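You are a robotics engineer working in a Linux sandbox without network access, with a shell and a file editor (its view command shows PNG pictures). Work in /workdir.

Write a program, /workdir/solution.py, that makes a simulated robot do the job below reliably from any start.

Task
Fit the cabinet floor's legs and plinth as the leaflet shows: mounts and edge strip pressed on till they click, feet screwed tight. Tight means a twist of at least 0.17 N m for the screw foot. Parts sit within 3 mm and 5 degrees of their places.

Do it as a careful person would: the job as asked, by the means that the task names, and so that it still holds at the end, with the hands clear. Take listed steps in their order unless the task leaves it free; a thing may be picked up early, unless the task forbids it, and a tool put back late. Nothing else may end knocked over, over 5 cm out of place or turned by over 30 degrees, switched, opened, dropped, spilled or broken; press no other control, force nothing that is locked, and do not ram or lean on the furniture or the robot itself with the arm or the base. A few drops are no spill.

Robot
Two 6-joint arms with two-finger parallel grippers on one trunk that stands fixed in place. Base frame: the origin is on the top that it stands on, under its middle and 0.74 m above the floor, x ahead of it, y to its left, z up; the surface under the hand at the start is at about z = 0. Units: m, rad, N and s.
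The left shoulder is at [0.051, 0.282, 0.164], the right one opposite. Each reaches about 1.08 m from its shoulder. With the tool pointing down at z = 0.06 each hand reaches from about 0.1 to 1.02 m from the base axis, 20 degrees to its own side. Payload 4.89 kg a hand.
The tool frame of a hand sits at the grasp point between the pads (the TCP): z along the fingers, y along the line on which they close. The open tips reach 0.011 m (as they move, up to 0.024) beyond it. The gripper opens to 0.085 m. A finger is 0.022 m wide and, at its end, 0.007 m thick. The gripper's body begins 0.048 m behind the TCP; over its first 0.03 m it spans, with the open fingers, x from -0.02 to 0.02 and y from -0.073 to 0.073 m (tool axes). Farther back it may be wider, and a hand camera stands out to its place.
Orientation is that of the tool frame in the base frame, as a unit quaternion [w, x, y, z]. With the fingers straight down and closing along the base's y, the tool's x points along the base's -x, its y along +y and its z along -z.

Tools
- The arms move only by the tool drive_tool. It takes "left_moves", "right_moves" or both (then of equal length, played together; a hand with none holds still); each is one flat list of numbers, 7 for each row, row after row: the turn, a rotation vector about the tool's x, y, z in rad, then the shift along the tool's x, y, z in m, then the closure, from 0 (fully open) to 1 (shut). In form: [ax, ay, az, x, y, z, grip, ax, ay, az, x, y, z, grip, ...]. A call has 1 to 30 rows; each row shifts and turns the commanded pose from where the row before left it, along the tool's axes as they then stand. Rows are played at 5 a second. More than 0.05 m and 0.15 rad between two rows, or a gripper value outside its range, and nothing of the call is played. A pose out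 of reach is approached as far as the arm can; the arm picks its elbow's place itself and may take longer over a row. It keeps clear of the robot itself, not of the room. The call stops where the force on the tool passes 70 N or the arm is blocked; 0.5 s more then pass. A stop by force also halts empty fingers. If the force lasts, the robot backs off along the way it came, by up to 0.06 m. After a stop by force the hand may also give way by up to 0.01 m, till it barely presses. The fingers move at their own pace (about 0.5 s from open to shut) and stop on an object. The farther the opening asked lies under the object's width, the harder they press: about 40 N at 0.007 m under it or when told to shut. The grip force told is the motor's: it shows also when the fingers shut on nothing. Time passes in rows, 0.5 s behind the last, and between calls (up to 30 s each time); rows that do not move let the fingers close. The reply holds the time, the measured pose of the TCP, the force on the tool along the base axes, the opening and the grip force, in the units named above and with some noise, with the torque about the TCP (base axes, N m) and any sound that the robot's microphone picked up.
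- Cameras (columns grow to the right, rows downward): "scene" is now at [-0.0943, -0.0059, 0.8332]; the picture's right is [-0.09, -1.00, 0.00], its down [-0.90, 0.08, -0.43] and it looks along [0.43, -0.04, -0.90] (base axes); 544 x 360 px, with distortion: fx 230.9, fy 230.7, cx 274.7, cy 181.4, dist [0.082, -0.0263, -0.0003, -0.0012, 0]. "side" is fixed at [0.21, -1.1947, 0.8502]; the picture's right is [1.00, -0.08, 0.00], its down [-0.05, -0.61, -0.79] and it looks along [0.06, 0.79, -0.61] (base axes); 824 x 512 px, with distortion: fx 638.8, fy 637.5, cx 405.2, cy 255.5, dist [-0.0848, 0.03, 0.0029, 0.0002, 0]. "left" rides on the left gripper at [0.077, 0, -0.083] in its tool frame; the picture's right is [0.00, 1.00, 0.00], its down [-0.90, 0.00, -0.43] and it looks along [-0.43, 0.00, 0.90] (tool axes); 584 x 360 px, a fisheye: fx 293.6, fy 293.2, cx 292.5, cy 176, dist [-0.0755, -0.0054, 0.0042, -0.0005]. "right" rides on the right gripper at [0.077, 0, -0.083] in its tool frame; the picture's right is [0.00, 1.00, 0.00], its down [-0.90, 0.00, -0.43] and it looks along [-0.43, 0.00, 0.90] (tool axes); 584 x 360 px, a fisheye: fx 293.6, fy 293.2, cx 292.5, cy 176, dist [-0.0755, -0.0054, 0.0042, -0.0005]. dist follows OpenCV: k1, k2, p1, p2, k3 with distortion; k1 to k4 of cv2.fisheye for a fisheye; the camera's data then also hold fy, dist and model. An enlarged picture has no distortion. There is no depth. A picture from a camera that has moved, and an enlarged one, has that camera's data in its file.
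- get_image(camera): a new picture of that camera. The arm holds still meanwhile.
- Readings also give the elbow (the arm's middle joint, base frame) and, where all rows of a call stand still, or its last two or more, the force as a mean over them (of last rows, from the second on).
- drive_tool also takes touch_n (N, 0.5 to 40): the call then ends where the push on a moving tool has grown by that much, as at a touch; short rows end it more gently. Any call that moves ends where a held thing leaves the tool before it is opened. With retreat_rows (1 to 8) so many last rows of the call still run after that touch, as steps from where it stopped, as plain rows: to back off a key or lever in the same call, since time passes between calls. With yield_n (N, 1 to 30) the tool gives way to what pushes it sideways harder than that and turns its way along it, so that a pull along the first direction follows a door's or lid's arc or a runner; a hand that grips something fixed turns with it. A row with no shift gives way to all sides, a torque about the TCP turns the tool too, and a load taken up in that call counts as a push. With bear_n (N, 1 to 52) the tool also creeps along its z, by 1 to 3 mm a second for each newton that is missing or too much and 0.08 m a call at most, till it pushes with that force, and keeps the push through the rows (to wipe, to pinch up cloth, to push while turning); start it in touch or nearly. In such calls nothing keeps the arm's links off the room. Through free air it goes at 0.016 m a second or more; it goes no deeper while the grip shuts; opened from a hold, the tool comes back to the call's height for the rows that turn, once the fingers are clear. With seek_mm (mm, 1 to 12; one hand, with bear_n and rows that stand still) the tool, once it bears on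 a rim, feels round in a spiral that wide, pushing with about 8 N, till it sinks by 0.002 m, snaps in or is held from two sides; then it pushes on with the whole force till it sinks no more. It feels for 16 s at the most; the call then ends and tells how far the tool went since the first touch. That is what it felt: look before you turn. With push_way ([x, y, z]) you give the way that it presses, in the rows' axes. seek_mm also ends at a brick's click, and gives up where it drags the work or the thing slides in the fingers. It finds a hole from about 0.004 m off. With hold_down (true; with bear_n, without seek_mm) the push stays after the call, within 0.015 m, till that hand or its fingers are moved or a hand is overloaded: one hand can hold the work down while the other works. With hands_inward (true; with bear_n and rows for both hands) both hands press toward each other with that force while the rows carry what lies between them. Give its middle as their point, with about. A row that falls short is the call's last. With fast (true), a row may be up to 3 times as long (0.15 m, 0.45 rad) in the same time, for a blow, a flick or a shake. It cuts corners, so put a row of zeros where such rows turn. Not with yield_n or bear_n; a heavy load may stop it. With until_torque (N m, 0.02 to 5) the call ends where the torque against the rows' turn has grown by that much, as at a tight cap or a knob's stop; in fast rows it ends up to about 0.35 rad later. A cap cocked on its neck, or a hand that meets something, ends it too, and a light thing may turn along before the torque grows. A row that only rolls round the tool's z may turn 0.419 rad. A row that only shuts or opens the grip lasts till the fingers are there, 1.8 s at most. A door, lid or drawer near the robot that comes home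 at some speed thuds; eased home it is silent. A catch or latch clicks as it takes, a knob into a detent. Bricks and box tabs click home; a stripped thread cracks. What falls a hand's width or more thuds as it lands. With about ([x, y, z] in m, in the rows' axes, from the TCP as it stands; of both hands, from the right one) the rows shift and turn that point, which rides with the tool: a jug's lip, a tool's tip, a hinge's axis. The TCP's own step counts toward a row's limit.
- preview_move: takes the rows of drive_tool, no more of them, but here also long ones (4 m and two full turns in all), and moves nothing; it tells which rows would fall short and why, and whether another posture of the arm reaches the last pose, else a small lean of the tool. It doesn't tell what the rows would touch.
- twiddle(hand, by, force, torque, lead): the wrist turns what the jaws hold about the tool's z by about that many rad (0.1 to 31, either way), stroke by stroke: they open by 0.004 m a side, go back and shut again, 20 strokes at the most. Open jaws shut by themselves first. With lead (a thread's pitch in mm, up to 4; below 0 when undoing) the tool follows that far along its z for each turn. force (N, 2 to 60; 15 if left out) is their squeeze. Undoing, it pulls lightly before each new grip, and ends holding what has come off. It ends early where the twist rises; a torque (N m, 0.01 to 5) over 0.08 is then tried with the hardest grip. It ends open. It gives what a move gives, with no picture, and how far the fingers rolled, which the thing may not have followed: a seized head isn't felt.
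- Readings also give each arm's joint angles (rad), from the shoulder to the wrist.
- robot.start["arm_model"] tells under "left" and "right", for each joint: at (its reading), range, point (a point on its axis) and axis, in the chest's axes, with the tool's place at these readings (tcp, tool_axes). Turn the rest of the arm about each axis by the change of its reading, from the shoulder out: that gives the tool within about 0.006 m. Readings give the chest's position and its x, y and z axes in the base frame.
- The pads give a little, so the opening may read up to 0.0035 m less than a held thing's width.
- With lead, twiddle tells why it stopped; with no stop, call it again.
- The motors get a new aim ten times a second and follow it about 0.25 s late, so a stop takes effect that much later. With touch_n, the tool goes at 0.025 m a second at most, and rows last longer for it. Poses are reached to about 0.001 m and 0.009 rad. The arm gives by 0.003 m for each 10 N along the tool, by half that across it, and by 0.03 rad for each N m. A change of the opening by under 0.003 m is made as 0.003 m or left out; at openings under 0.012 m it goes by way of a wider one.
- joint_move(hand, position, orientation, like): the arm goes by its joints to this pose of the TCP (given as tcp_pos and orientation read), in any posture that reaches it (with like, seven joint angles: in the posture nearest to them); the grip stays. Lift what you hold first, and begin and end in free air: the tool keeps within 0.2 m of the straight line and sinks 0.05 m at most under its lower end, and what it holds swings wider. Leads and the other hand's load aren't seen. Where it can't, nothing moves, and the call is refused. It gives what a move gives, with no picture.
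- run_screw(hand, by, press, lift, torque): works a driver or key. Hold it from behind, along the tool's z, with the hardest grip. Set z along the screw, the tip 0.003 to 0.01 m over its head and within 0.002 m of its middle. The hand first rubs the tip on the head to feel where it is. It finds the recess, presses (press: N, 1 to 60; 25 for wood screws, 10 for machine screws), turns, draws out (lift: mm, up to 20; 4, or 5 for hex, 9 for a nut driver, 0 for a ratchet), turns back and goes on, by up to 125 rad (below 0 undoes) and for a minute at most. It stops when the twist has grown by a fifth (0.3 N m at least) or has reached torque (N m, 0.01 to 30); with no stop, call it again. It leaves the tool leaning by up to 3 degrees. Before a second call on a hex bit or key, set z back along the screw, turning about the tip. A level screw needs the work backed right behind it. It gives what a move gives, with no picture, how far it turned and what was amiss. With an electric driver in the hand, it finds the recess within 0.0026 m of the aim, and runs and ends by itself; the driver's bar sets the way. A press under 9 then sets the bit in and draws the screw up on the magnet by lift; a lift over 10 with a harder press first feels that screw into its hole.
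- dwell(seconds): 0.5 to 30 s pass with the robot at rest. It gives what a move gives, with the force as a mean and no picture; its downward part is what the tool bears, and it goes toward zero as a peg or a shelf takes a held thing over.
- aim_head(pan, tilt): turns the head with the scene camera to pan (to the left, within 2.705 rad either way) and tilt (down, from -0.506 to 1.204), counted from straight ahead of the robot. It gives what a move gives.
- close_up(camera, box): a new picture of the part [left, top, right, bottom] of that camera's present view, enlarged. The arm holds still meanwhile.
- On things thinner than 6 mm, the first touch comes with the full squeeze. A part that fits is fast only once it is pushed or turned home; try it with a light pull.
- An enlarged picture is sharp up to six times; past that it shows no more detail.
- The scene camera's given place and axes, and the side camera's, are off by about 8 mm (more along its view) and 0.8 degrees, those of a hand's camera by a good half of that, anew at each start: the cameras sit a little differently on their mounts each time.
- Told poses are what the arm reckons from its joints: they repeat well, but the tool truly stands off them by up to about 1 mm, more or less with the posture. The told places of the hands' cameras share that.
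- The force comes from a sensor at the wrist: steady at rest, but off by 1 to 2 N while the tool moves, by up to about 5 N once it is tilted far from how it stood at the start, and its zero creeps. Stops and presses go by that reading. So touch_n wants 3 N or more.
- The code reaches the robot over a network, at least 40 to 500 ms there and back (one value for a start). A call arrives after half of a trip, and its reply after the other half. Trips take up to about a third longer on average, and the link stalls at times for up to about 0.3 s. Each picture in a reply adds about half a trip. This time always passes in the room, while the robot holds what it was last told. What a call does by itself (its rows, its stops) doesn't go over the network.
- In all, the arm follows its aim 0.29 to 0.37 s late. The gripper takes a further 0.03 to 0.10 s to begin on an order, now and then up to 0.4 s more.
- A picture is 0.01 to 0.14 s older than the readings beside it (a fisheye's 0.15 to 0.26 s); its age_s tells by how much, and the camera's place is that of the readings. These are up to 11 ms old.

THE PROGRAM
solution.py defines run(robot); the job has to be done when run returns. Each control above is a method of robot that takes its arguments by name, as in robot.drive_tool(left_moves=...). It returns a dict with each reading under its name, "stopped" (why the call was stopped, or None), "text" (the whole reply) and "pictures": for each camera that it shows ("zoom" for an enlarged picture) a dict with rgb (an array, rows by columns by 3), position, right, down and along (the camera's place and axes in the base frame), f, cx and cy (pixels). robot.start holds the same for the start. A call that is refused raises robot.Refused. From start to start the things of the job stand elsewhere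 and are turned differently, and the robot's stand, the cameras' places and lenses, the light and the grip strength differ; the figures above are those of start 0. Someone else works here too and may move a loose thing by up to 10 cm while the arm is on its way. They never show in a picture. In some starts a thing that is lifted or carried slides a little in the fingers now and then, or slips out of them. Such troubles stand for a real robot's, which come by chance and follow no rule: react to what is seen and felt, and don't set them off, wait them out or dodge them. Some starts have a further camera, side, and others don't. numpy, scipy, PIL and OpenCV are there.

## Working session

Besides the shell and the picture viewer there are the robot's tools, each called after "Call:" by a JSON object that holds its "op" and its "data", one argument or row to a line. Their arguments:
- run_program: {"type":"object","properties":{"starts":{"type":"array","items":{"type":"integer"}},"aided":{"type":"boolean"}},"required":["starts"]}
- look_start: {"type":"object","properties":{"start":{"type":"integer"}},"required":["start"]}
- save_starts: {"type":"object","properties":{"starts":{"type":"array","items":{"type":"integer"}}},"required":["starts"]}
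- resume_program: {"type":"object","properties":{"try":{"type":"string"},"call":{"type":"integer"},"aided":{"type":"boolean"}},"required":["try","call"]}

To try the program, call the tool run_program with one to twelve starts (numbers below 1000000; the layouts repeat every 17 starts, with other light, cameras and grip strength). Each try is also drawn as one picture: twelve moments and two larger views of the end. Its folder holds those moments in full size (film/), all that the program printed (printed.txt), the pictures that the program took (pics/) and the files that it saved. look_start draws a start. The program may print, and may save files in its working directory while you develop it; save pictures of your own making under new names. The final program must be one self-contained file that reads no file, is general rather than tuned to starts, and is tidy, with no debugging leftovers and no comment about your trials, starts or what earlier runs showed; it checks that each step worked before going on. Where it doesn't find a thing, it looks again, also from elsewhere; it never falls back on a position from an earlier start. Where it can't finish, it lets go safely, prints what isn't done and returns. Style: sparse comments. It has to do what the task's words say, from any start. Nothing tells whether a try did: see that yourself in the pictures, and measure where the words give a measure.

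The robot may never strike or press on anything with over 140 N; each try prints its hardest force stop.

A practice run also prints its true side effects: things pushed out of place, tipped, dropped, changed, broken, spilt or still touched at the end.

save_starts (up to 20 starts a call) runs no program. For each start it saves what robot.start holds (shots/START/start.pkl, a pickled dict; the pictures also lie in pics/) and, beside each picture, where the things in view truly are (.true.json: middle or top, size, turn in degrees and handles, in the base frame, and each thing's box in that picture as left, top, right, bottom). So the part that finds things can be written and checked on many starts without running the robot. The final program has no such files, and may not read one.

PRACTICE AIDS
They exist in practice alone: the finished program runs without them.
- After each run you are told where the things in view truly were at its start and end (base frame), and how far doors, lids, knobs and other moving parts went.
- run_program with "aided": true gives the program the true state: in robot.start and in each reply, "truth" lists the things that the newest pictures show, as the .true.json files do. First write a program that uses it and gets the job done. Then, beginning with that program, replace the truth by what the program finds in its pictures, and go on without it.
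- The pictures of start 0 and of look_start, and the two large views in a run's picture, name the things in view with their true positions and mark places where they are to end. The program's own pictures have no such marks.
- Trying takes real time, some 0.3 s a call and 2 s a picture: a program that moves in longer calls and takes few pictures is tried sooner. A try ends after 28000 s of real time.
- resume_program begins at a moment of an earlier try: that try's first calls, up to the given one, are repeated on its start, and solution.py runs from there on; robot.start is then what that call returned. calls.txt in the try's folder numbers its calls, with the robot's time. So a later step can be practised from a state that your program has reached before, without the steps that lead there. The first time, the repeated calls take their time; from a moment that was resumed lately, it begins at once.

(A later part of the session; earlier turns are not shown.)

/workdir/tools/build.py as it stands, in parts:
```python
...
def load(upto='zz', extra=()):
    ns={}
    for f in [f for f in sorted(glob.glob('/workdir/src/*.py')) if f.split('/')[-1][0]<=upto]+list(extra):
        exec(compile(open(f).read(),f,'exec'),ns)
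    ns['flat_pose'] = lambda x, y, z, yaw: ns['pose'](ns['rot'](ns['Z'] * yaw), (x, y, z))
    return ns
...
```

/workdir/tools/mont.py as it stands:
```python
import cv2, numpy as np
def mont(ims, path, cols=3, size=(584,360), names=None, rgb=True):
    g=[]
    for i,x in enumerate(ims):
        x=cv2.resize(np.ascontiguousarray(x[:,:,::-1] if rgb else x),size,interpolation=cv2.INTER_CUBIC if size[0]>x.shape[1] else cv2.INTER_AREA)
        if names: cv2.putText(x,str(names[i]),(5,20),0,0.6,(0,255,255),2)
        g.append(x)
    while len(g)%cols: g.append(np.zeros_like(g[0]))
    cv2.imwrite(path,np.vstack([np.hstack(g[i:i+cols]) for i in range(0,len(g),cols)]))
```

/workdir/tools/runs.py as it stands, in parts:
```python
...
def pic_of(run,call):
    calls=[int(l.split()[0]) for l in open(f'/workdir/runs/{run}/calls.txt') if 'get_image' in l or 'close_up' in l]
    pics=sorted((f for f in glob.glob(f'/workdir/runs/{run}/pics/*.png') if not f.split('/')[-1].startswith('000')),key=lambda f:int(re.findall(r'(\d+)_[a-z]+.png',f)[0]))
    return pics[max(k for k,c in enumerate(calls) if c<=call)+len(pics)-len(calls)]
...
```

Call:
{"op": "run_program", "data": {
  "starts": [219,204,205,206,207,208,209,210,211,212,213,216]
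}}

```text
start 219: the program ran to its end; ended at 1179 s after 559 calls; force stops 0; side effects: none; picture: runs/068_start219/film.png
truly, at the start (base frame, m): cabinet floor panel middle [0.332, 0.142, 0.012], turned 0.0 degrees; plinth clip middle [0.304, 0.627, 0.015], turned 137.0 degrees; plinth clip middle [0.485, -0.154, 0.015], turned 96.0 degrees; plinth board middle [0.34, 0.36, 0.047], turned 0.0 degrees; leg mount middle [0.255, 0.44, 0.044], turned -90.0 degrees; screw foot middle [0.187, 0.542, 0.028], turned 108.0 degrees; leg mount middle [0.3, -0.067, 0.02], turned 60.0 degrees; screw foot middle [0.345, -0.324, 0.028], turned -7.0 degrees; leg mount middle [0.146, 0.313, 0.02], turned -143.0 degrees; screw foot middle [0.468, 0.492, 0.028], turned 6.0 degrees; leg mount middle [0.194, -0.211, 0.02], turned 11.0 degrees; screw foot middle [0.401, -0.053, 0.028], turned -8.0 degrees; plinth edge strip middle [0.157, -0.148, 0.008], turned 81.0 degrees; taped screw carton middle [0.71, -0.4, 0.03], turned -98.0 degrees; leaflet middle [0.632, 0.131, 0.133], turned -82.0 degrees
truly, at the end (base frame, m): cabinet floor panel middle [0.333, 0.141, 0.012], turned 0.0 degrees; plinth clip middle [0.228, 0.074, 0.041], turned 0.0 degrees; plinth clip middle [0.438, 0.075, 0.041], turned -1.0 degrees; plinth board middle [0.334, 0.05, 0.069], turned -180.0 degrees; leg mount middle [0.438, 0.09, 0.041], turned 179.0 degrees; screw foot middle [0.227, 0.193, 0.083], turned 127.0 degrees; leg mount middle [0.437, 0.194, 0.041], turned 180.0 degrees; screw foot middle [0.228, 0.089, 0.083], turned 13.0 degrees; leg mount middle [0.227, 0.193, 0.041], turned 179.0 degrees; screw foot middle [0.437, 0.194, 0.083], turned -34.0 degrees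; leg mount middle [0.228, 0.089, 0.041], turned 179.0 degrees; screw foot middle [0.438, 0.09, 0.083], turned 11.0 degrees; plinth edge strip middle [0.334, 0.049, 0.103], turned 0.0 degrees
Setback: the right arm was held up (stopped in row 4 (right hand): the held thing left the tool; the commanded pose is now the measured one)
All parts are fitted.

start 204: the program ran to its end; ended at 992 s after 504 calls; force stops 0; side effects: none; picture: runs/068_start204/film.png
truly, at the start (base frame, m): cabinet floor panel middle [0.275, -0.049, 0.012], turned -8.0 degrees; plinth clip middle [0.429, 0.306, 0.015], turned -164.0 degrees; plinth clip middle [0.437, -0.383, 0.015], turned -164.0 degrees; plinth board middle [0.34, 0.16, 0.047], turned 0.0 degrees; leg mount middle [0.503, 0.247, 0.02], turned -124.0 degrees; screw foot middle [0.469, 0.4, 0.028], turned 24.0 degrees; leg mount middle [0.172, -0.38, 0.02], turned -93.0 degrees; screw foot middle [0.369, -0.521, 0.028], turned 119.0 degrees; leg mount middle [0.226, 0.416, 0.02], turned -164.0 degrees; screw foot middle [0.329, 0.388, 0.028], turned 80.0 degrees; leg mount middle [0.399, -0.238, 0.032], turned 7.0 degrees; screw foot middle [0.223, -0.479, 0.028], turned 49.0 degrees; plinth edge strip middle [0.272, -0.261, 0.008], turned -170.0 degrees; leaflet middle [0.638, -0.111, 0.133], turned -95.0 degrees; taped screw carton middle [0.71, -0.6, 0.03], turned -98.0 degrees
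truly, at the end (base frame, m): cabinet floor panel middle [0.273, -0.053, 0.012], turned -8.0 degrees; plinth clip middle [0.159, -0.104, 0.041], turned -9.0 degrees; plinth clip middle [0.367, -0.135, 0.041], turned -9.0 degrees; plinth board middle [0.259, -0.144, 0.069], turned -8.0 degrees; leg mount middle [0.385, -0.017, 0.041], turned 171.0 degrees; screw foot middle [0.385, -0.017, 0.083], turned -23.0 degrees; leg mount middle [0.162, -0.089, 0.041], turned 171.0 degrees; screw foot middle [0.177, 0.014, 0.083], turned -138.0 degrees; leg mount middle [0.177, 0.014, 0.041], turned 171.0 degrees; screw foot middle [0.37, -0.12, 0.083], turned 6.0 degrees; leg mount middle [0.37, -0.12, 0.041], turned 171.0 degrees; screw foot middle [0.162, -0.089, 0.083], turned 130.0 degrees; plinth edge strip middle [0.259, -0.144, 0.103], turned -8.0 degrees
All parts are fitted.

start 205: the program ran to its end; ended at 1693 s after 628 calls; force stops 0; side effects: none; picture: runs/068_start205/film.png
truly, at the start (base frame, m): cabinet floor panel middle [0.228, -0.171, 0.012], turned -13.0 degrees; plinth clip middle [0.479, 0.163, 0.015], turned 53.0 degrees; plinth clip middle [0.513, -0.504, 0.015], turned -83.0 degrees; plinth board middle [0.34, 0.06, 0.047], turned 0.0 degrees; leg mount middle [0.344, 0.301, 0.02], turned 1.0 degrees; screw foot middle [0.108, 0.225, 0.028], turned 17.0 degrees; leg mount middle [0.298, -0.362, 0.02], turned 89.0 degrees; screw foot middle [0.192, -0.579, 0.028], turned 51.0 degrees; leg mount middle [0.444, 0.28, 0.02], turned -171.0 degrees; screw foot middle [0.196, 0.158, 0.028], turned 142.0 degrees; leg mount middle [0.195, -0.359, 0.02], turned -73.0 degrees; screw foot middle [0.343, -0.594, 0.028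], turned 52.0 degrees; plinth edge strip middle [0.488, -0.268, 0.008], turned -92.0 degrees; leaflet middle [0.633, -0.103, 0.133], turned -89.0 degrees
truly, at the end (base frame, m): cabinet floor panel middle [0.229, -0.171, 0.012], turned -13.0 degrees; plinth clip middle [0.112, -0.212, 0.041], turned -14.0 degrees; plinth clip middle [0.316, -0.26, 0.041], turned -13.0 degrees; plinth board middle [0.208, -0.26, 0.069], turned -13.0 degrees; leg mount middle [0.319, -0.245, 0.041], turned -14.0 degrees; screw foot middle [0.319, -0.245, 0.083], turned -36.0 degrees; leg mount middle [0.139, -0.096, 0.041], turned -14.0 degrees; screw foot middle [0.115, -0.197, 0.083], turned -70.0 degrees; leg mount middle [0.344, -0.144, 0.041], turned -14.0 degrees; screw foot middle [0.344, -0.144, 0.083], turned 108.0 degrees; leg mount middle [0.115, -0.197, 0.041], turned -14.0 degrees; screw foot middle [0.139, -0.096, 0.083], turned 164.0 degrees; plinth edge strip middle [0.208, -0.26, 0.103], turned -13.0 degrees
Setback: the fingers met something on the way to a foot
Setback: a strip was not found
Setback: a strip was not found
Setback: a strip was not found
All parts are fitted.

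start 206: the program ran to its end; ended at 1066 s after 508 calls; force stops 0; side effects: none; picture: runs/068_start206/film.png
truly, at the start (base frame, m): cabinet floor panel middle [0.199, 0.16, 0.012], turned -84.0 degrees; plinth clip middle [0.546, 0.557, 0.015], turned 31.0 degrees; plinth clip middle [0.51, -0.227, 0.015], turned 22.0 degrees; plinth board middle [0.34, 0.36, 0.047], turned 0.0 degrees; leg mount middle [0.387, 0.245, 0.023], turned -96.0 degrees; screw foot middle [0.403, 0.472, 0.028], turned 117.0 degrees; leg mount middle [0.145, -0.176, 0.02], turned -82.0 degrees; screw foot middle [0.229, -0.292, 0.028], turned -164.0 degrees; leg mount middle [0.174, 0.549, 0.02], turned 49.0 degrees; screw foot middle [0.472, 0.297, 0.028], turned 107.0 degrees; leg mount middle [0.438, 0.102, 0.023], turned -3.0 degrees; screw foot middle [0.34, -0.335, 0.028], turned -26.0 degrees; plinth edge strip middle [0.351, -0.07, 0.008], turned -2.0 degrees; leaflet middle [0.629, 0.091, 0.133], turned -93.0 degrees
truly, at the end (base frame, m): cabinet floor panel middle [0.276, 0.168, 0.012], turned -83.0 degrees; plinth clip middle [0.222, 0.056, 0.041], turned -84.0 degrees; plinth clip middle [0.198, 0.265, 0.041], turned -84.0 degrees; plinth board middle [0.185, 0.158, 0.069], turned -84.0 degrees; leg mount middle [0.316, 0.278, 0.041], turned -85.0 degrees; screw foot middle [0.34, 0.069, 0.083], turned 61.0 degrees; leg mount middle [0.237, 0.057, 0.041], turned -85.0 degrees; screw foot middle [0.316, 0.278, 0.083], turned -92.0 degrees; leg mount middle [0.213, 0.267, 0.041], turned 95.0 degrees; screw foot middle [0.213, 0.267, 0.083], turned 157.0 degrees; leg mount middle [0.34, 0.069, 0.041], turned -85.0 degrees; screw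 foot middle [0.237, 0.057, 0.083], turned -7.0 degrees; plinth edge strip middle [0.185, 0.157, 0.103], turned -84.0 degrees
Setback: a foot is not where it was
All parts are fitted.

start 207: the program ran to its end; ended at 1084 s after 539 calls; force stops 0; side effects: none; picture: runs/068_start207/film.png
truly, at the start (base frame, m): cabinet floor panel middle [0.33, -0.15, 0.012], turned -90.0 degrees; plinth clip middle [0.301, 0.325, 0.015], turned -139.0 degrees; plinth clip middle [0.465, -0.544, 0.015], turned 109.0 degrees; plinth board middle [0.34, 0.06, 0.047], turned 0.0 degrees; leg mount middle [0.51, 0.215, 0.02], turned 164.0 degrees; screw foot middle [0.158, 0.271, 0.028], turned 123.0 degrees; leg mount middle [0.204, -0.392, 0.02], turned 107.0 degrees; screw foot middle [0.192, -0.505, 0.028], turned 116.0 degrees; leg mount middle [0.172, 0.176, 0.02], turned 108.0 degrees; screw foot middle [0.421, 0.327, 0.028], turned 90.0 degrees; leg mount middle [0.504, -0.415, 0.02], turned 149.0 degrees; screw foot middle [0.31, -0.657, 0.028], turned 92.0 degrees; plinth edge strip middle [0.34, -0.359, 0.008], turned 0.0 degrees; leaflet middle [0.63, -0.078, 0.133], turned -93.0 degrees
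truly, at the end (base frame, m): cabinet floor panel middle [0.328, -0.151, 0.012], turned -90.0 degrees; plinth clip middle [0.261, -0.256, 0.041], turned -91.0 degrees; plinth clip middle [0.26, -0.045, 0.041], turned -90.0 degrees; plinth board middle [0.236, -0.151, 0.069], turned -90.0 degrees; leg mount middle [0.379, -0.045, 0.041], turned 89.0 degrees; screw foot middle [0.275, -0.046, 0.083], turned 98.0 degrees; leg mount middle [0.276, -0.256, 0.041], turned -91.0 degrees; screw foot middle [0.276, -0.256, 0.083], turned -100.0 degrees; leg mount middle [0.275, -0.046, 0.041], turned 89.0 degrees; screw foot middle [0.38, -0.256, 0.083], turned 40.0 degrees; leg mount middle [0.38, -0.256, 0.041], turned -91.0 degrees; screw foot middle [0.379, -0.045, 0.083], turned -149.0 degrees; plinth edge strip middle [0.236, -0.151, 0.103], turned 90.0 degrees
Setback: the left arm was held up (stopped in row 5 (left hand): the held thing left the tool; the commanded pose is now the measured one)
All parts are fitted.

start 208: the program ran to its end; ended at 1220 s after 534 calls; force stops 0; side effects: none; picture: runs/068_start208/film.png
truly, at the start (base frame, m): cabinet floor panel middle [0.283, -0.095, 0.012], turned 176.0 degrees; plinth clip middle [0.353, 0.32, 0.015], turned 179.0 degrees; plinth clip middle [0.538, -0.479, 0.015], turned -8.0 degrees; plinth board middle [0.34, 0.06, 0.047], turned 0.0 degrees; leg mount middle [0.489, 0.206, 0.02], turned -104.0 degrees; screw foot middle [0.106, 0.146, 0.028], turned -12.0 degrees; leg mount middle [0.405, -0.342, 0.027], turned -82.0 degrees; screw foot middle [0.136, -0.27, 0.028], turned -79.0 degrees; leg mount middle [0.181, 0.134, 0.02], turned 89.0 degrees; screw foot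 middle [0.19, 0.318, 0.028], turned 68.0 degrees; leg mount middle [0.18, -0.546, 0.02], turned -176.0 degrees; screw foot middle [0.447, -0.624, 0.028], turned -65.0 degrees; plinth edge strip middle [0.32, -0.358, 0.008], turned -9.0 degrees; leaflet middle [0.625, -0.174, 0.133], turned -85.0 degrees
truly, at the end (base frame, m): cabinet floor panel middle [0.284, -0.095, 0.012], turned 176.0 degrees; plinth clip middle [0.393, -0.036, 0.041], turned 176.0 degrees; plinth clip middle [0.184, -0.02, 0.041], turned 175.0 degrees; plinth board middle [0.291, -0.004, 0.069], turned -4.0 degrees; leg mount middle [0.392, -0.051, 0.041], turned 176.0 degrees; screw foot middle [0.392, -0.051, 0.083], turned -32.0 degrees; leg mount middle [0.183, -0.035, 0.041], turned -5.0 degrees; screw foot middle [0.183, -0.035, 0.083], turned -61.0 degrees; leg mount middle [0.385, -0.155, 0.041], turned 176.0 degrees; screw foot middle [0.175, -0.139, 0.083], turned -22.0 degrees; leg mount middle [0.175, -0.139, 0.041], turned -5.0 degrees; screw foot middle [0.385, -0.155, 0.083], turned 17.0 degrees; plinth edge strip middle [0.291, -0.003, 0.103], turned -4.0 degrees
Setback: a mount slipped out
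All parts are fitted.

start 209: the program ran to its end; ended at 1146 s after 503 calls; force stops 0; side effects: none; picture: runs/068_start209/film.png
truly, at the start (base frame, m): cabinet floor panel middle [0.33, 0.05, 0.012], turned -90.0 degrees; plinth clip middle [0.514, 0.324, 0.015], turned -71.0 degrees; plinth clip middle [0.119, -0.241, 0.015], turned -26.0 degrees; plinth board middle [0.34, 0.26, 0.047], turned 0.0 degrees; leg mount middle [0.173, 0.315, 0.02], turned -17.0 degrees; screw foot middle [0.179, 0.501, 0.028], turned -106.0 degrees; leg mount middle [0.47, -0.216, 0.02], turned 149.0 degrees; screw foot middle [0.255, -0.325, 0.036], turned -90.0 degrees; leg mount middle [0.43, 0.443, 0.02], turned 128.0 degrees; screw foot middle [0.137, 0.131, 0.028], turned 163.0 degrees; leg mount middle [0.071, -0.111, 0.02], turned -34.0 degrees; screw foot middle [0.432, -0.387, 0.028], turned 64.0 degrees; plinth edge strip middle [0.261, -0.147, 0.008], turned -5.0 degrees; leaflet middle [0.628, 0.011, 0.133], turned -92.0 degrees; taped screw carton middle [0.71, -0.5, 0.03], turned -98.0 degrees
truly, at the end (base frame, m): cabinet floor panel middle [0.329, 0.05, 0.012], turned -90.0 degrees; plinth clip middle [0.262, 0.155, 0.041], turned -90.0 degrees; plinth clip middle [0.261, -0.055, 0.041], turned -91.0 degrees; plinth board middle [0.237, 0.05, 0.069], turned 90.0 degrees; leg mount middle [0.277, 0.155, 0.041], turned -90.0 degrees; screw foot middle [0.277, 0.155, 0.083], turned 119.0 degrees; leg mount middle [0.381, 0.154, 0.041], turned -91.0 degrees; screw foot middle [0.381, 0.154, 0.083], turned -26.0 degrees; leg mount middle [0.38, -0.056, 0.041], turned 89.0 degrees; screw foot middle [0.38, -0.056, 0.083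], turned 175.0 degrees; leg mount middle [0.276, -0.055, 0.041], turned 89.0 degrees; screw foot middle [0.276, -0.055, 0.083], turned 84.0 degrees; plinth edge strip middle [0.237, 0.05, 0.103], turned -90.0 degrees
All parts are fitted.

start 210: the program ran to its end; ended at 1133 s after 573 calls; force stops 0; side effects: none; picture: runs/068_start210/film.png
truly, at the start (base frame, m): cabinet floor panel middle [0.304, -0.064, 0.012], turned 91.0 degrees; plinth clip middle [0.546, 0.259, 0.015], turned 160.0 degrees; plinth clip middle [0.448, -0.534, 0.015], turned 84.0 degrees; plinth board middle [0.29, 0.11, 0.047], turned 0.0 degrees; leg mount middle [0.112, 0.286, 0.02], turned -47.0 degrees; screw foot middle [0.105, 0.188, 0.02], turned -83.0 degrees; leg mount middle [0.368, -0.283, 0.025], turned 102.0 degrees; screw foot middle [0.08, -0.549, 0.02], turned -100.0 degrees; leg mount middle [0.11, 0.082, 0.02], turned -165.0 degrees; screw foot middle [0.35, 0.299, 0.028], turned 17.0 degrees; leg mount middle [0.248, -0.324, 0.034], turned -102.0 degrees; screw foot middle [0.393, -0.393, 0.028], turned 103.0 degrees; plinth edge strip middle [0.29, -0.31, 0.008], turned 0.0 degrees; leaflet middle [0.601, -0.079, 0.133], turned -97.0 degrees; taped screw carton middle [0.66, -0.65, 0.03], turned -98.0 degrees
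truly, at the end (base frame, m): cabinet floor panel middle [0.304, -0.064, 0.012], turned 91.0 degrees; plinth clip middle [0.369, 0.042, 0.041], turned 90.0 degrees; plinth clip middle [0.372, -0.168, 0.041], turned 91.0 degrees; plinth board middle [0.395, -0.063, 0.069], turned 91.0 degrees; leg mount middle [0.253, -0.17, 0.041], turned 90.0 degrees; screw foot middle [0.253, -0.17, 0.083], turned -116.0 degrees; leg mount middle [0.25, 0.04, 0.041], turned -90.0 degrees; screw foot middle [0.357, -0.168, 0.083], turned 23.0 degrees; leg mount middle [0.354, 0.042, 0.041], turned -90.0 degrees; screw foot middle [0.25, 0.04, 0.083], turned 21.0 degrees; leg mount middle [0.357, -0.168, 0.041], turned -90.0 degrees; screw foot middle [0.354, 0.042, 0.083], turned 171.0 degrees; plinth edge strip middle [0.396, -0.063, 0.103], turned 91.0 degrees
Setback: the fingers met something on the way to a mount
All parts are fitted.

start 211: the program ran to its end; ended at 1171 s after 562 calls; force stops 0; side effects: none; picture: runs/068_start211/film.png
truly, at the start (base frame, m): cabinet floor panel middle [0.31, -0.109, 0.012], turned -170.0 degrees; plinth clip middle [0.545, 0.216, 0.015], turned 54.0 degrees; plinth clip middle [0.622, -0.477, 0.015], turned -73.0 degrees; plinth board middle [0.34, 0.06, 0.047], turned 0.0 degrees; leg mount middle [0.173, 0.253, 0.02], turned -129.0 degrees; screw foot middle [0.091, 0.105, 0.028], turned 98.0 degrees; leg mount middle [0.446, -0.578, 0.02], turned -4.0 degrees; screw foot middle [0.288, -0.288, 0.031], turned 1.0 degrees; leg mount middle [0.414, 0.138, 0.02], turned -144.0 degrees; screw foot middle [0.294, 0.341, 0.028], turned -86.0 degrees; leg mount middle [0.218, -0.387, 0.027], turned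 -53.0 degrees; screw foot middle [0.366, -0.595, 0.028], turned 65.0 degrees; plinth edge strip middle [0.34, -0.36, 0.008], turned 0.0 degrees; leaflet middle [0.634, -0.212, 0.133], turned -93.0 degrees; taped screw carton middle [0.71, -0.7, 0.03], turned -98.0 degrees
truly, at the end (base frame, m): cabinet floor panel middle [0.31, -0.109, 0.012], turned -170.0 degrees; plinth clip middle [0.402, -0.025, 0.041], turned -171.0 degrees; plinth clip middle [0.195, -0.06, 0.041], turned -171.0 degrees; plinth board middle [0.294, -0.019, 0.069], turned 10.0 degrees; leg mount middle [0.405, -0.04, 0.041], turned -171.0 degrees; screw foot middle [0.215, -0.178, 0.083], turned 107.0 degrees; leg mount middle [0.422, -0.143, 0.041], turned -172.0 degrees; screw foot middle [0.405, -0.04, 0.083], turned 39.0 degrees; leg mount middle [0.197, -0.075, 0.041], turned -171.0 degrees; screw foot middle [0.197, -0.075, 0.083], turned -151.0 degrees; leg mount middle [0.215, -0.178, 0.041], turned 9.0 degrees; screw foot middle [0.422, -0.143, 0.083], turned 144.0 degrees; plinth edge strip middle [0.294, -0.018, 0.103], turned 10.0 degrees
Setback: the right arm was held up (stopped in row 7 (right hand): the held thing left the tool; the commanded pose is now the measured one)
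All parts are fitted.

start 212: the program ran to its end; ended at 930 s after 485 calls; force stops 0; side effects: none; picture: runs/068_start212/film.png
truly, at the start (base frame, m): cabinet floor panel middle [0.33, -0.05, 0.012], turned -90.0 degrees; plinth clip middle [0.556, 0.286, 0.015], turned 89.0 degrees; plinth clip middle [0.575, -0.311, 0.015], turned -8.0 degrees; plinth board middle [0.34, 0.16, 0.047], turned 0.0 degrees; leg mount middle [0.308, 0.404, 0.02], turned -12.0 degrees; screw foot middle [0.185, 0.275, 0.028], turned -55.0 degrees; leg mount middle [0.4, -0.286, 0.029], turned 179.0 degrees; screw foot middle [0.034, -0.262, 0.028], turned -156.0 degrees; leg mount middle [0.167, 0.011, 0.02], turned -121.0 degrees; screw foot middle [0.4, 0.383, 0.028], turned 3.0 degrees; leg mount middle [0.228, -0.261, 0.031], turned -173.0 degrees; screw foot middle [0.166, -0.527, 0.028], turned 21.0 degrees; plinth edge strip middle [0.34, -0.26, 0.008], turned 0.0 degrees; leaflet middle [0.655, -0.027, 0.133], turned -92.0 degrees
truly, at the end (base frame, m): cabinet floor panel middle [0.329, -0.05, 0.012], turned -90.0 degrees; plinth clip middle [0.262, 0.055, 0.041], turned -90.0 degrees; plinth clip middle [0.262, -0.155, 0.041], turned -90.0 degrees; plinth board middle [0.237, -0.049, 0.069], turned -90.0 degrees; leg mount middle [0.381, -0.155, 0.041], turned 89.0 degrees; screw foot middle [0.381, -0.155, 0.083], turned -86.0 degrees; leg mount middle [0.381, 0.055, 0.041], turned -91.0 degrees; screw foot middle [0.277, 0.055, 0.083], turned -114.0 degrees; leg mount middle [0.277, 0.055, 0.041], turned -91.0 degrees; screw foot middle [0.381, 0.055, 0.083], turned -34.0 degrees; leg mount middle [0.277, -0.155, 0.041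], turned 89.0 degrees; screw foot middle [0.277, -0.155, 0.083], turned -170.0 degrees; plinth edge strip middle [0.236, -0.049, 0.103], turned 90.0 degrees
All parts are fitted.

start 213: the program ran to its end; ended at 1419 s after 447 calls; force stops 0; side effects: pl mount1 on the floor; picture: runs/068_start213/film.png
truly, at the start (base frame, m): cabinet floor panel middle [0.213, -0.012, 0.012], turned -95.0 degrees; plinth clip middle [0.461, 0.332, 0.015], turned 176.0 degrees; plinth clip middle [0.406, -0.275, 0.015], turned -170.0 degrees; plinth board middle [0.34, 0.21, 0.047], turned 0.0 degrees; leg mount middle [0.285, 0.437, 0.02], turned 81.0 degrees; screw foot middle [0.359, 0.523, 0.028], turned -53.0 degrees; leg mount middle [0.484, -0.392, 0.02], turned -178.0 degrees; screw foot middle [0.249, -0.49, 0.028], turned -116.0 degrees; leg mount middle [0.345, 0.29, 0.044], turned -90.0 degrees; screw foot middle [0.606, 0.337, 0.028], turned 129.0 degrees; leg mount middle [0.451, -0.005, 0.021], turned 122.0 degrees; screw foot middle [0.411, -0.368, 0.02], turned 133.0 degrees; plinth edge strip middle [0.34, -0.21, 0.008], turned 0.0 degrees; leaflet middle [0.637, 0.03, 0.133], turned -85.0 degrees; taped screw carton middle [0.71, -0.55, 0.03], turned -98.0 degrees
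truly, at the end (base frame, m): cabinet floor panel middle [0.272, -0.016, 0.012], turned -95.0 degrees; plinth clip middle [0.461, 0.332, 0.015], turned 176.0 degrees; plinth clip middle [0.406, -0.275, 0.015], turned -170.0 degrees; plinth board middle [0.34, 0.21, 0.047], turned 0.0 degrees; leg mount middle [0.229, 0.093, 0.041], turned 85.0 degrees; screw foot middle [0.359, 0.523, 0.028], turned -53.0 degrees; leg mount middle [0.999, -1.976, -0.716], turned -154.0 degrees; screw foot middle [0.249, -0.49, 0.028], turned -116.0 degrees; leg mount middle [0.332, 0.085, 0.041], turned -95.0 degrees; screw foot middle [0.606, 0.337, 0.028], turned 129.0 degrees; leg mount middle [0.315, -0.125, 0.041], turned -94.0 degrees; screw foot middle [0.411, -0.368, 0.02], turned 133.0 degrees; plinth edge strip middle [0.34, -0.21, 0.008], turned 0.0 degrees
Setback: the left arm was held up (stopped in row 6 (left hand): the held thing left the tool; the commanded pose is now the measured one)
Setback: a mount was not found
Setback: a mount was not found
Setback: a mount was not found
Setback: a mount was not found
Setback: a mount was not found
Setback: a mount was not found
Setback: a mount was not found
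Setback: no way was found to move a mount
Setback: a mount was not found
Setback: a mount was not found
Setback: a mount was not found
Setback: a mount was not found
Setback: a mount was not found
Not done: a mount is not fitted; a clip is not fitted; a clip is not fitted; a foot is not fitted; a foot is not fitted; a foot is not fitted; a foot is not fitted; a board is not fitted; a strip is not fitted

start 216: the program ran to its end; ended at 1146 s after 584 calls; force stops 0; side effects: none; picture: runs/068_start216/film.png
truly, at the start (base frame, m): cabinet floor panel middle [0.33, 0.15, 0.012], turned -90.0 degrees; plinth clip middle [0.511, 0.425, 0.015], turned -34.0 degrees; plinth clip middle [0.047, -0.116, 0.015], turned 84.0 degrees; plinth board middle [0.34, 0.36, 0.047], turned 0.0 degrees; leg mount middle [0.255, 0.44, 0.044], turned -90.0 degrees; screw foot middle [0.146, 0.522, 0.028], turned -165.0 degrees; leg mount middle [0.469, -0.246, 0.02], turned -100.0 degrees; screw foot middle [0.34, -0.299, 0.028], turned 30.0 degrees; leg mount middle [0.147, 0.176, 0.02], turned -23.0 degrees; screw foot middle [0.406, 0.524, 0.028], turned -165.0 degrees; leg mount middle [0.437, -0.183, 0.02], turned -37.0 degrees; screw foot middle [0.345, -0.225, 0.036], turned -90.0 degrees; plinth edge strip middle [0.327, -0.058, 0.008], turned 0.0 degrees; leaflet middle [0.622, 0.08, 0.133], turned -92.0 degrees
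truly, at the end (base frame, m): cabinet floor panel middle [0.329, 0.15, 0.012], turned -90.0 degrees; plinth clip middle [0.261, 0.046, 0.041], turned -91.0 degrees; plinth clip middle [0.262, 0.256, 0.041], turned -91.0 degrees; plinth board middle [0.237, 0.15, 0.069], turned -90.0 degrees; leg mount middle [0.38, 0.045, 0.041], turned 89.0 degrees; screw foot middle [0.381, 0.255, 0.083], turned -87.0 degrees; leg mount middle [0.276, 0.046, 0.041], turned -91.0 degrees; screw foot middle [0.277, 0.256, 0.083], turned 87.0 degrees; leg mount middle [0.381, 0.255, 0.041], turned -91.0 degrees; screw foot middle [0.276, 0.046, 0.083], turned 122.0 degrees; leg mount middle [0.277, 0.256, 0.041], turned -91.0 degrees; screw foot middle [0.38, 0.045, 0.083], turned -58.0 degrees; plinth edge strip middle [0.237, 0.15, 0.103], turned 90.0 degrees
Setback: a foot was not gripped well
Setback: a foot was not gripped well
Setback: a foot was not gripped well
Setback: a foot is not where it was
All parts are fitted.
```

View /workdir/runs/068_start213/film.png

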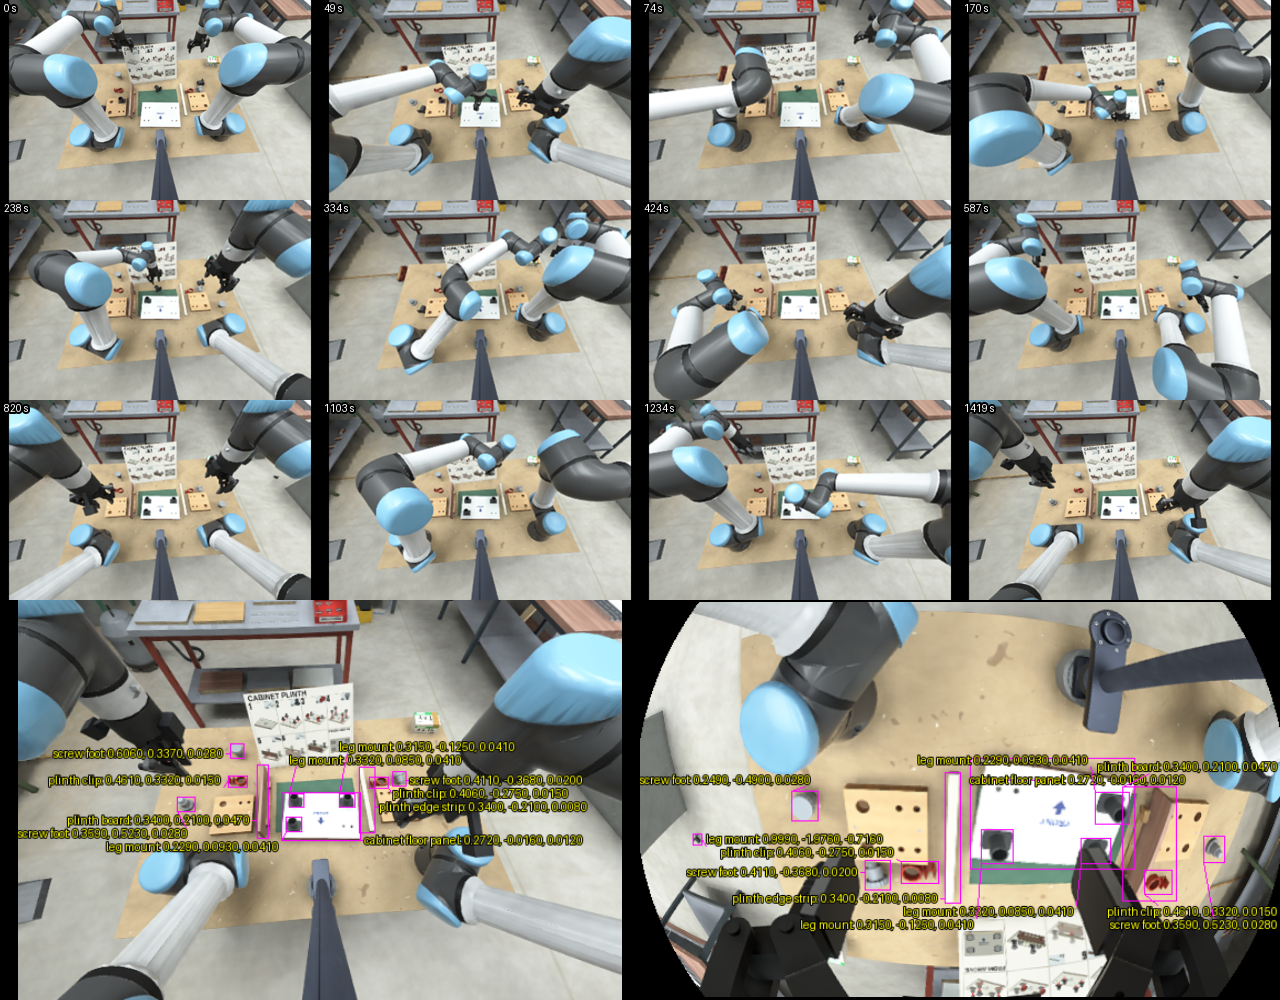

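```bash
cd /workdir && cp solution.py /tmp/final_068.py && rm -rf /tmp/src_068 && cp -r src /tmp/src_068; sed -n 1,5p runs/068_start213/calls.txt; awk 'NR>150 && NR<260' runs/068_start213/calls.txt | tr '\n' ';' | sed 's/ s drive_tool/d/g; s/ s get_image/I/g'; ls runs/068_start213/pics | head -8; cat tools/runs.py
```

```text
1 2.1 s drive_tool
2 3.4 s drive_tool
3 9.2 s drive_tool
4 9.3 s get_image
5 16.2 s drive_tool
151 360.4I;152 367.8d;153 367.9I;154 374.9d;155 375.0I;156 389.1d;157 389.2I;158 396.1d;159 396.3I;160 401.6d;161 401.8I;162 407.3d;163 411.9d;164 412.1I;165 415.8d;166 415.9I;167 423.6d;168 423.8I;169 425.4d;170 428.8d;171 429.9d;172 432.1d;173 435.7d;174 435.8I;175 437.5d;176 440.4d;177 441.8d;178 443.8d;179 443.9I;180 448.2d;181 448.3I;182 449.9d;183 453.3d;184 455.1d;185 457.2d;186 461.9d;187 462.0I;188 464.5d;189 468.0d;190 468.1I;191 468.3I;192 470.1d;193 470.3I;194 470.5I;195 472.1d;196 473.7d;197 475.4d;198 477.8d;199 479.4d;200 480.9d;201 482.5d;202 484.1d;203 485.5d;204 487.4d;205 487.6I;206 490.5d;207 490.6I;208 493.5d;209 493.6I;210 497.6d;211 501.0d;212 501.1I;213 505.2d;214 505.3I;215 511.5d;216 511.6I;217 515.8d;218 515.9I;219 522.0d;220 525.6d;221 525.7I;222 529.4d;223 529.5I;224 538.3d;225 543.2d;226 543.4I;227 551.1d;228 556.1d;229 556.2I;230 562.7d;231 562.9I;232 567.1d;233 567.2I;234 570.6d;235 570.7I;236 577.9d;237 578.0I;238 586.9d;239 587.0I;240 591.7d;241 591.8I;242 597.1d;243 597.2I;244 604.5d;245 604.6I;246 615.2d;247 615.3I;248 620.2d;249 620.4I;250 628.7d;251 628.9I;252 635.1d;253 635.2I;254 644.0d;255 644.1I;256 649.3d;257 649.5I;258 653.7d;259 653.8I;000_left.json
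000_left.png
000_right.json
000_right.png
000_scene.json
000_scene.png
000_side.json
000_side.png
import glob,re
def pic_of(run,call):
    calls=[int(l.split()[0]) for l in open(f'/workdir/runs/{run}/calls.txt') if 'get_image' in l or 'close_up' in l]
    pics=sorted((f for f in glob.glob(f'/workdir/runs/{run}/pics/*.png') if not f.split('/')[-1].startswith('000')),key=lambda f:int(re.findall(r'(\d+)_[a-z]+.png',f)[0]))
    return pics[max(k for k,c in enumerate(calls) if c<=call)+len(pics)-len(calls)]
import pickle
def replies(run):
    f=open(f'/workdir/runs/{run}/replies.pkl','rb'); out=[('start',{},pickle.load(f))]
    while True:
        try: out.append(pickle.load(f))
        except EOFError: break
    last=int(open(f'/workdir/runs/{run}/calls.txt').read().strip().split('\n')[-1].split()[0])
    return out[:1]+[('pad',{},{})]*max(0,last+1-len(out))*(out[1][2]['time']>20)+out[1:]
def tr(r,*names): return ' '.join('%s(%d,%d,%d y%d t%d)'%(t['name'].split()[1][:2],*[round(1000*v) for v in t['centre']],t['yaw'],t['tilt']) for t in r.get('truth') or [] if any(n in t['name'] for n in names))
```

```bash
cd /workdir && awk 'NR>100 && NR<152' runs/068_start213/calls.txt | tr '\n' ';' | sed 's/ s drive_tool/d/g; s/ s get_image/I/g'; echo; python - <<'E'
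import sys,json; sys.path[:0]=['tools']
from runs import pic_of
from mont import mont
import cv2
run='068_start213'
calls=[(int(l.split()[0]),l.split()[1]) for l in open(f'runs/{run}/calls.txt') if 'get_image' in l]
ims=[];names=[]
for c,t in calls:
    if 118<=c<=151:
        p=pic_of(run,c); j=json.load(open(p[:-4]+'.json')); print(c,t,p.split('/')[-1],[round(v,3) for v in j['position']],[round(v,2) for v in j['along']])
        ims.append(cv2.imread(p)[:,:,::-1]); names.append(str(c))
import os
if os.path.exists('v/a.png'): os.remove('v/a.png')
mont(ims[-9:],'v/a.png',3,(584,360),names[-9:])
E
```

```text
101 262.0d;102 263.9d;103 264.1I;104 268.0d;105 268.1I;106 269.6d;107 273.0d;108 274.8d;109 276.8d;110 281.2d;111 281.4I;112 283.7d;113 286.6d;114 286.7I;115 286.9I;116 288.9d;117 289.1I;118 289.3I;119 290.9d;120 292.4d;121 294.2d;122 296.6d;123 298.1d;124 299.7d;125 301.3d;126 302.8d;127 304.2d;128 306.2d;129 306.3I;130 311.6d;131 315.2d;132 315.3I;133 316.9d;134 320.2d;135 322.1d;136 324.0d;137 326.3d;138 328.5d;139 331.6d;140 331.8I;141 334.3d;142 334.4I;143 337.2d;144 337.3I;145 341.8d;146 342.0I;147 349.7d;148 352.7d;149 352.8I;150 360.3d;151 360.4I;
118 289.3 143_right.png [0.322, -0.349, 0.155] [-0.03, 0.95, -0.32]
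129 306.3 155_left.png [0.285, -0.123, 0.221] [0.17, -0.02, -0.98]
132 315.3 158_left.png [0.505, -0.261, 0.149] [-0.11, -0.71, -0.69]
140 331.8 167_left.png [0.518, -0.288, 0.338] [0.12, -0.33, -0.94]
142 334.4 170_right.png [0.402, -0.594, 0.335] [-0.12, 0.34, -0.93]
144 337.3 172_left.png [0.611, -0.023, 0.345] [-0.27, 0.06, -0.96]
146 342.0 174_left.png [0.73, -0.182, 0.438] [-0.03, -0.04, -1.0]
149 352.8 178_right.png [0.378, -0.224, 0.291] [-0.41, 0.42, -0.81]
151 360.4 180_right.png [0.529, -0.403, 0.336] [-0.02, -0.34, -0.94]
```

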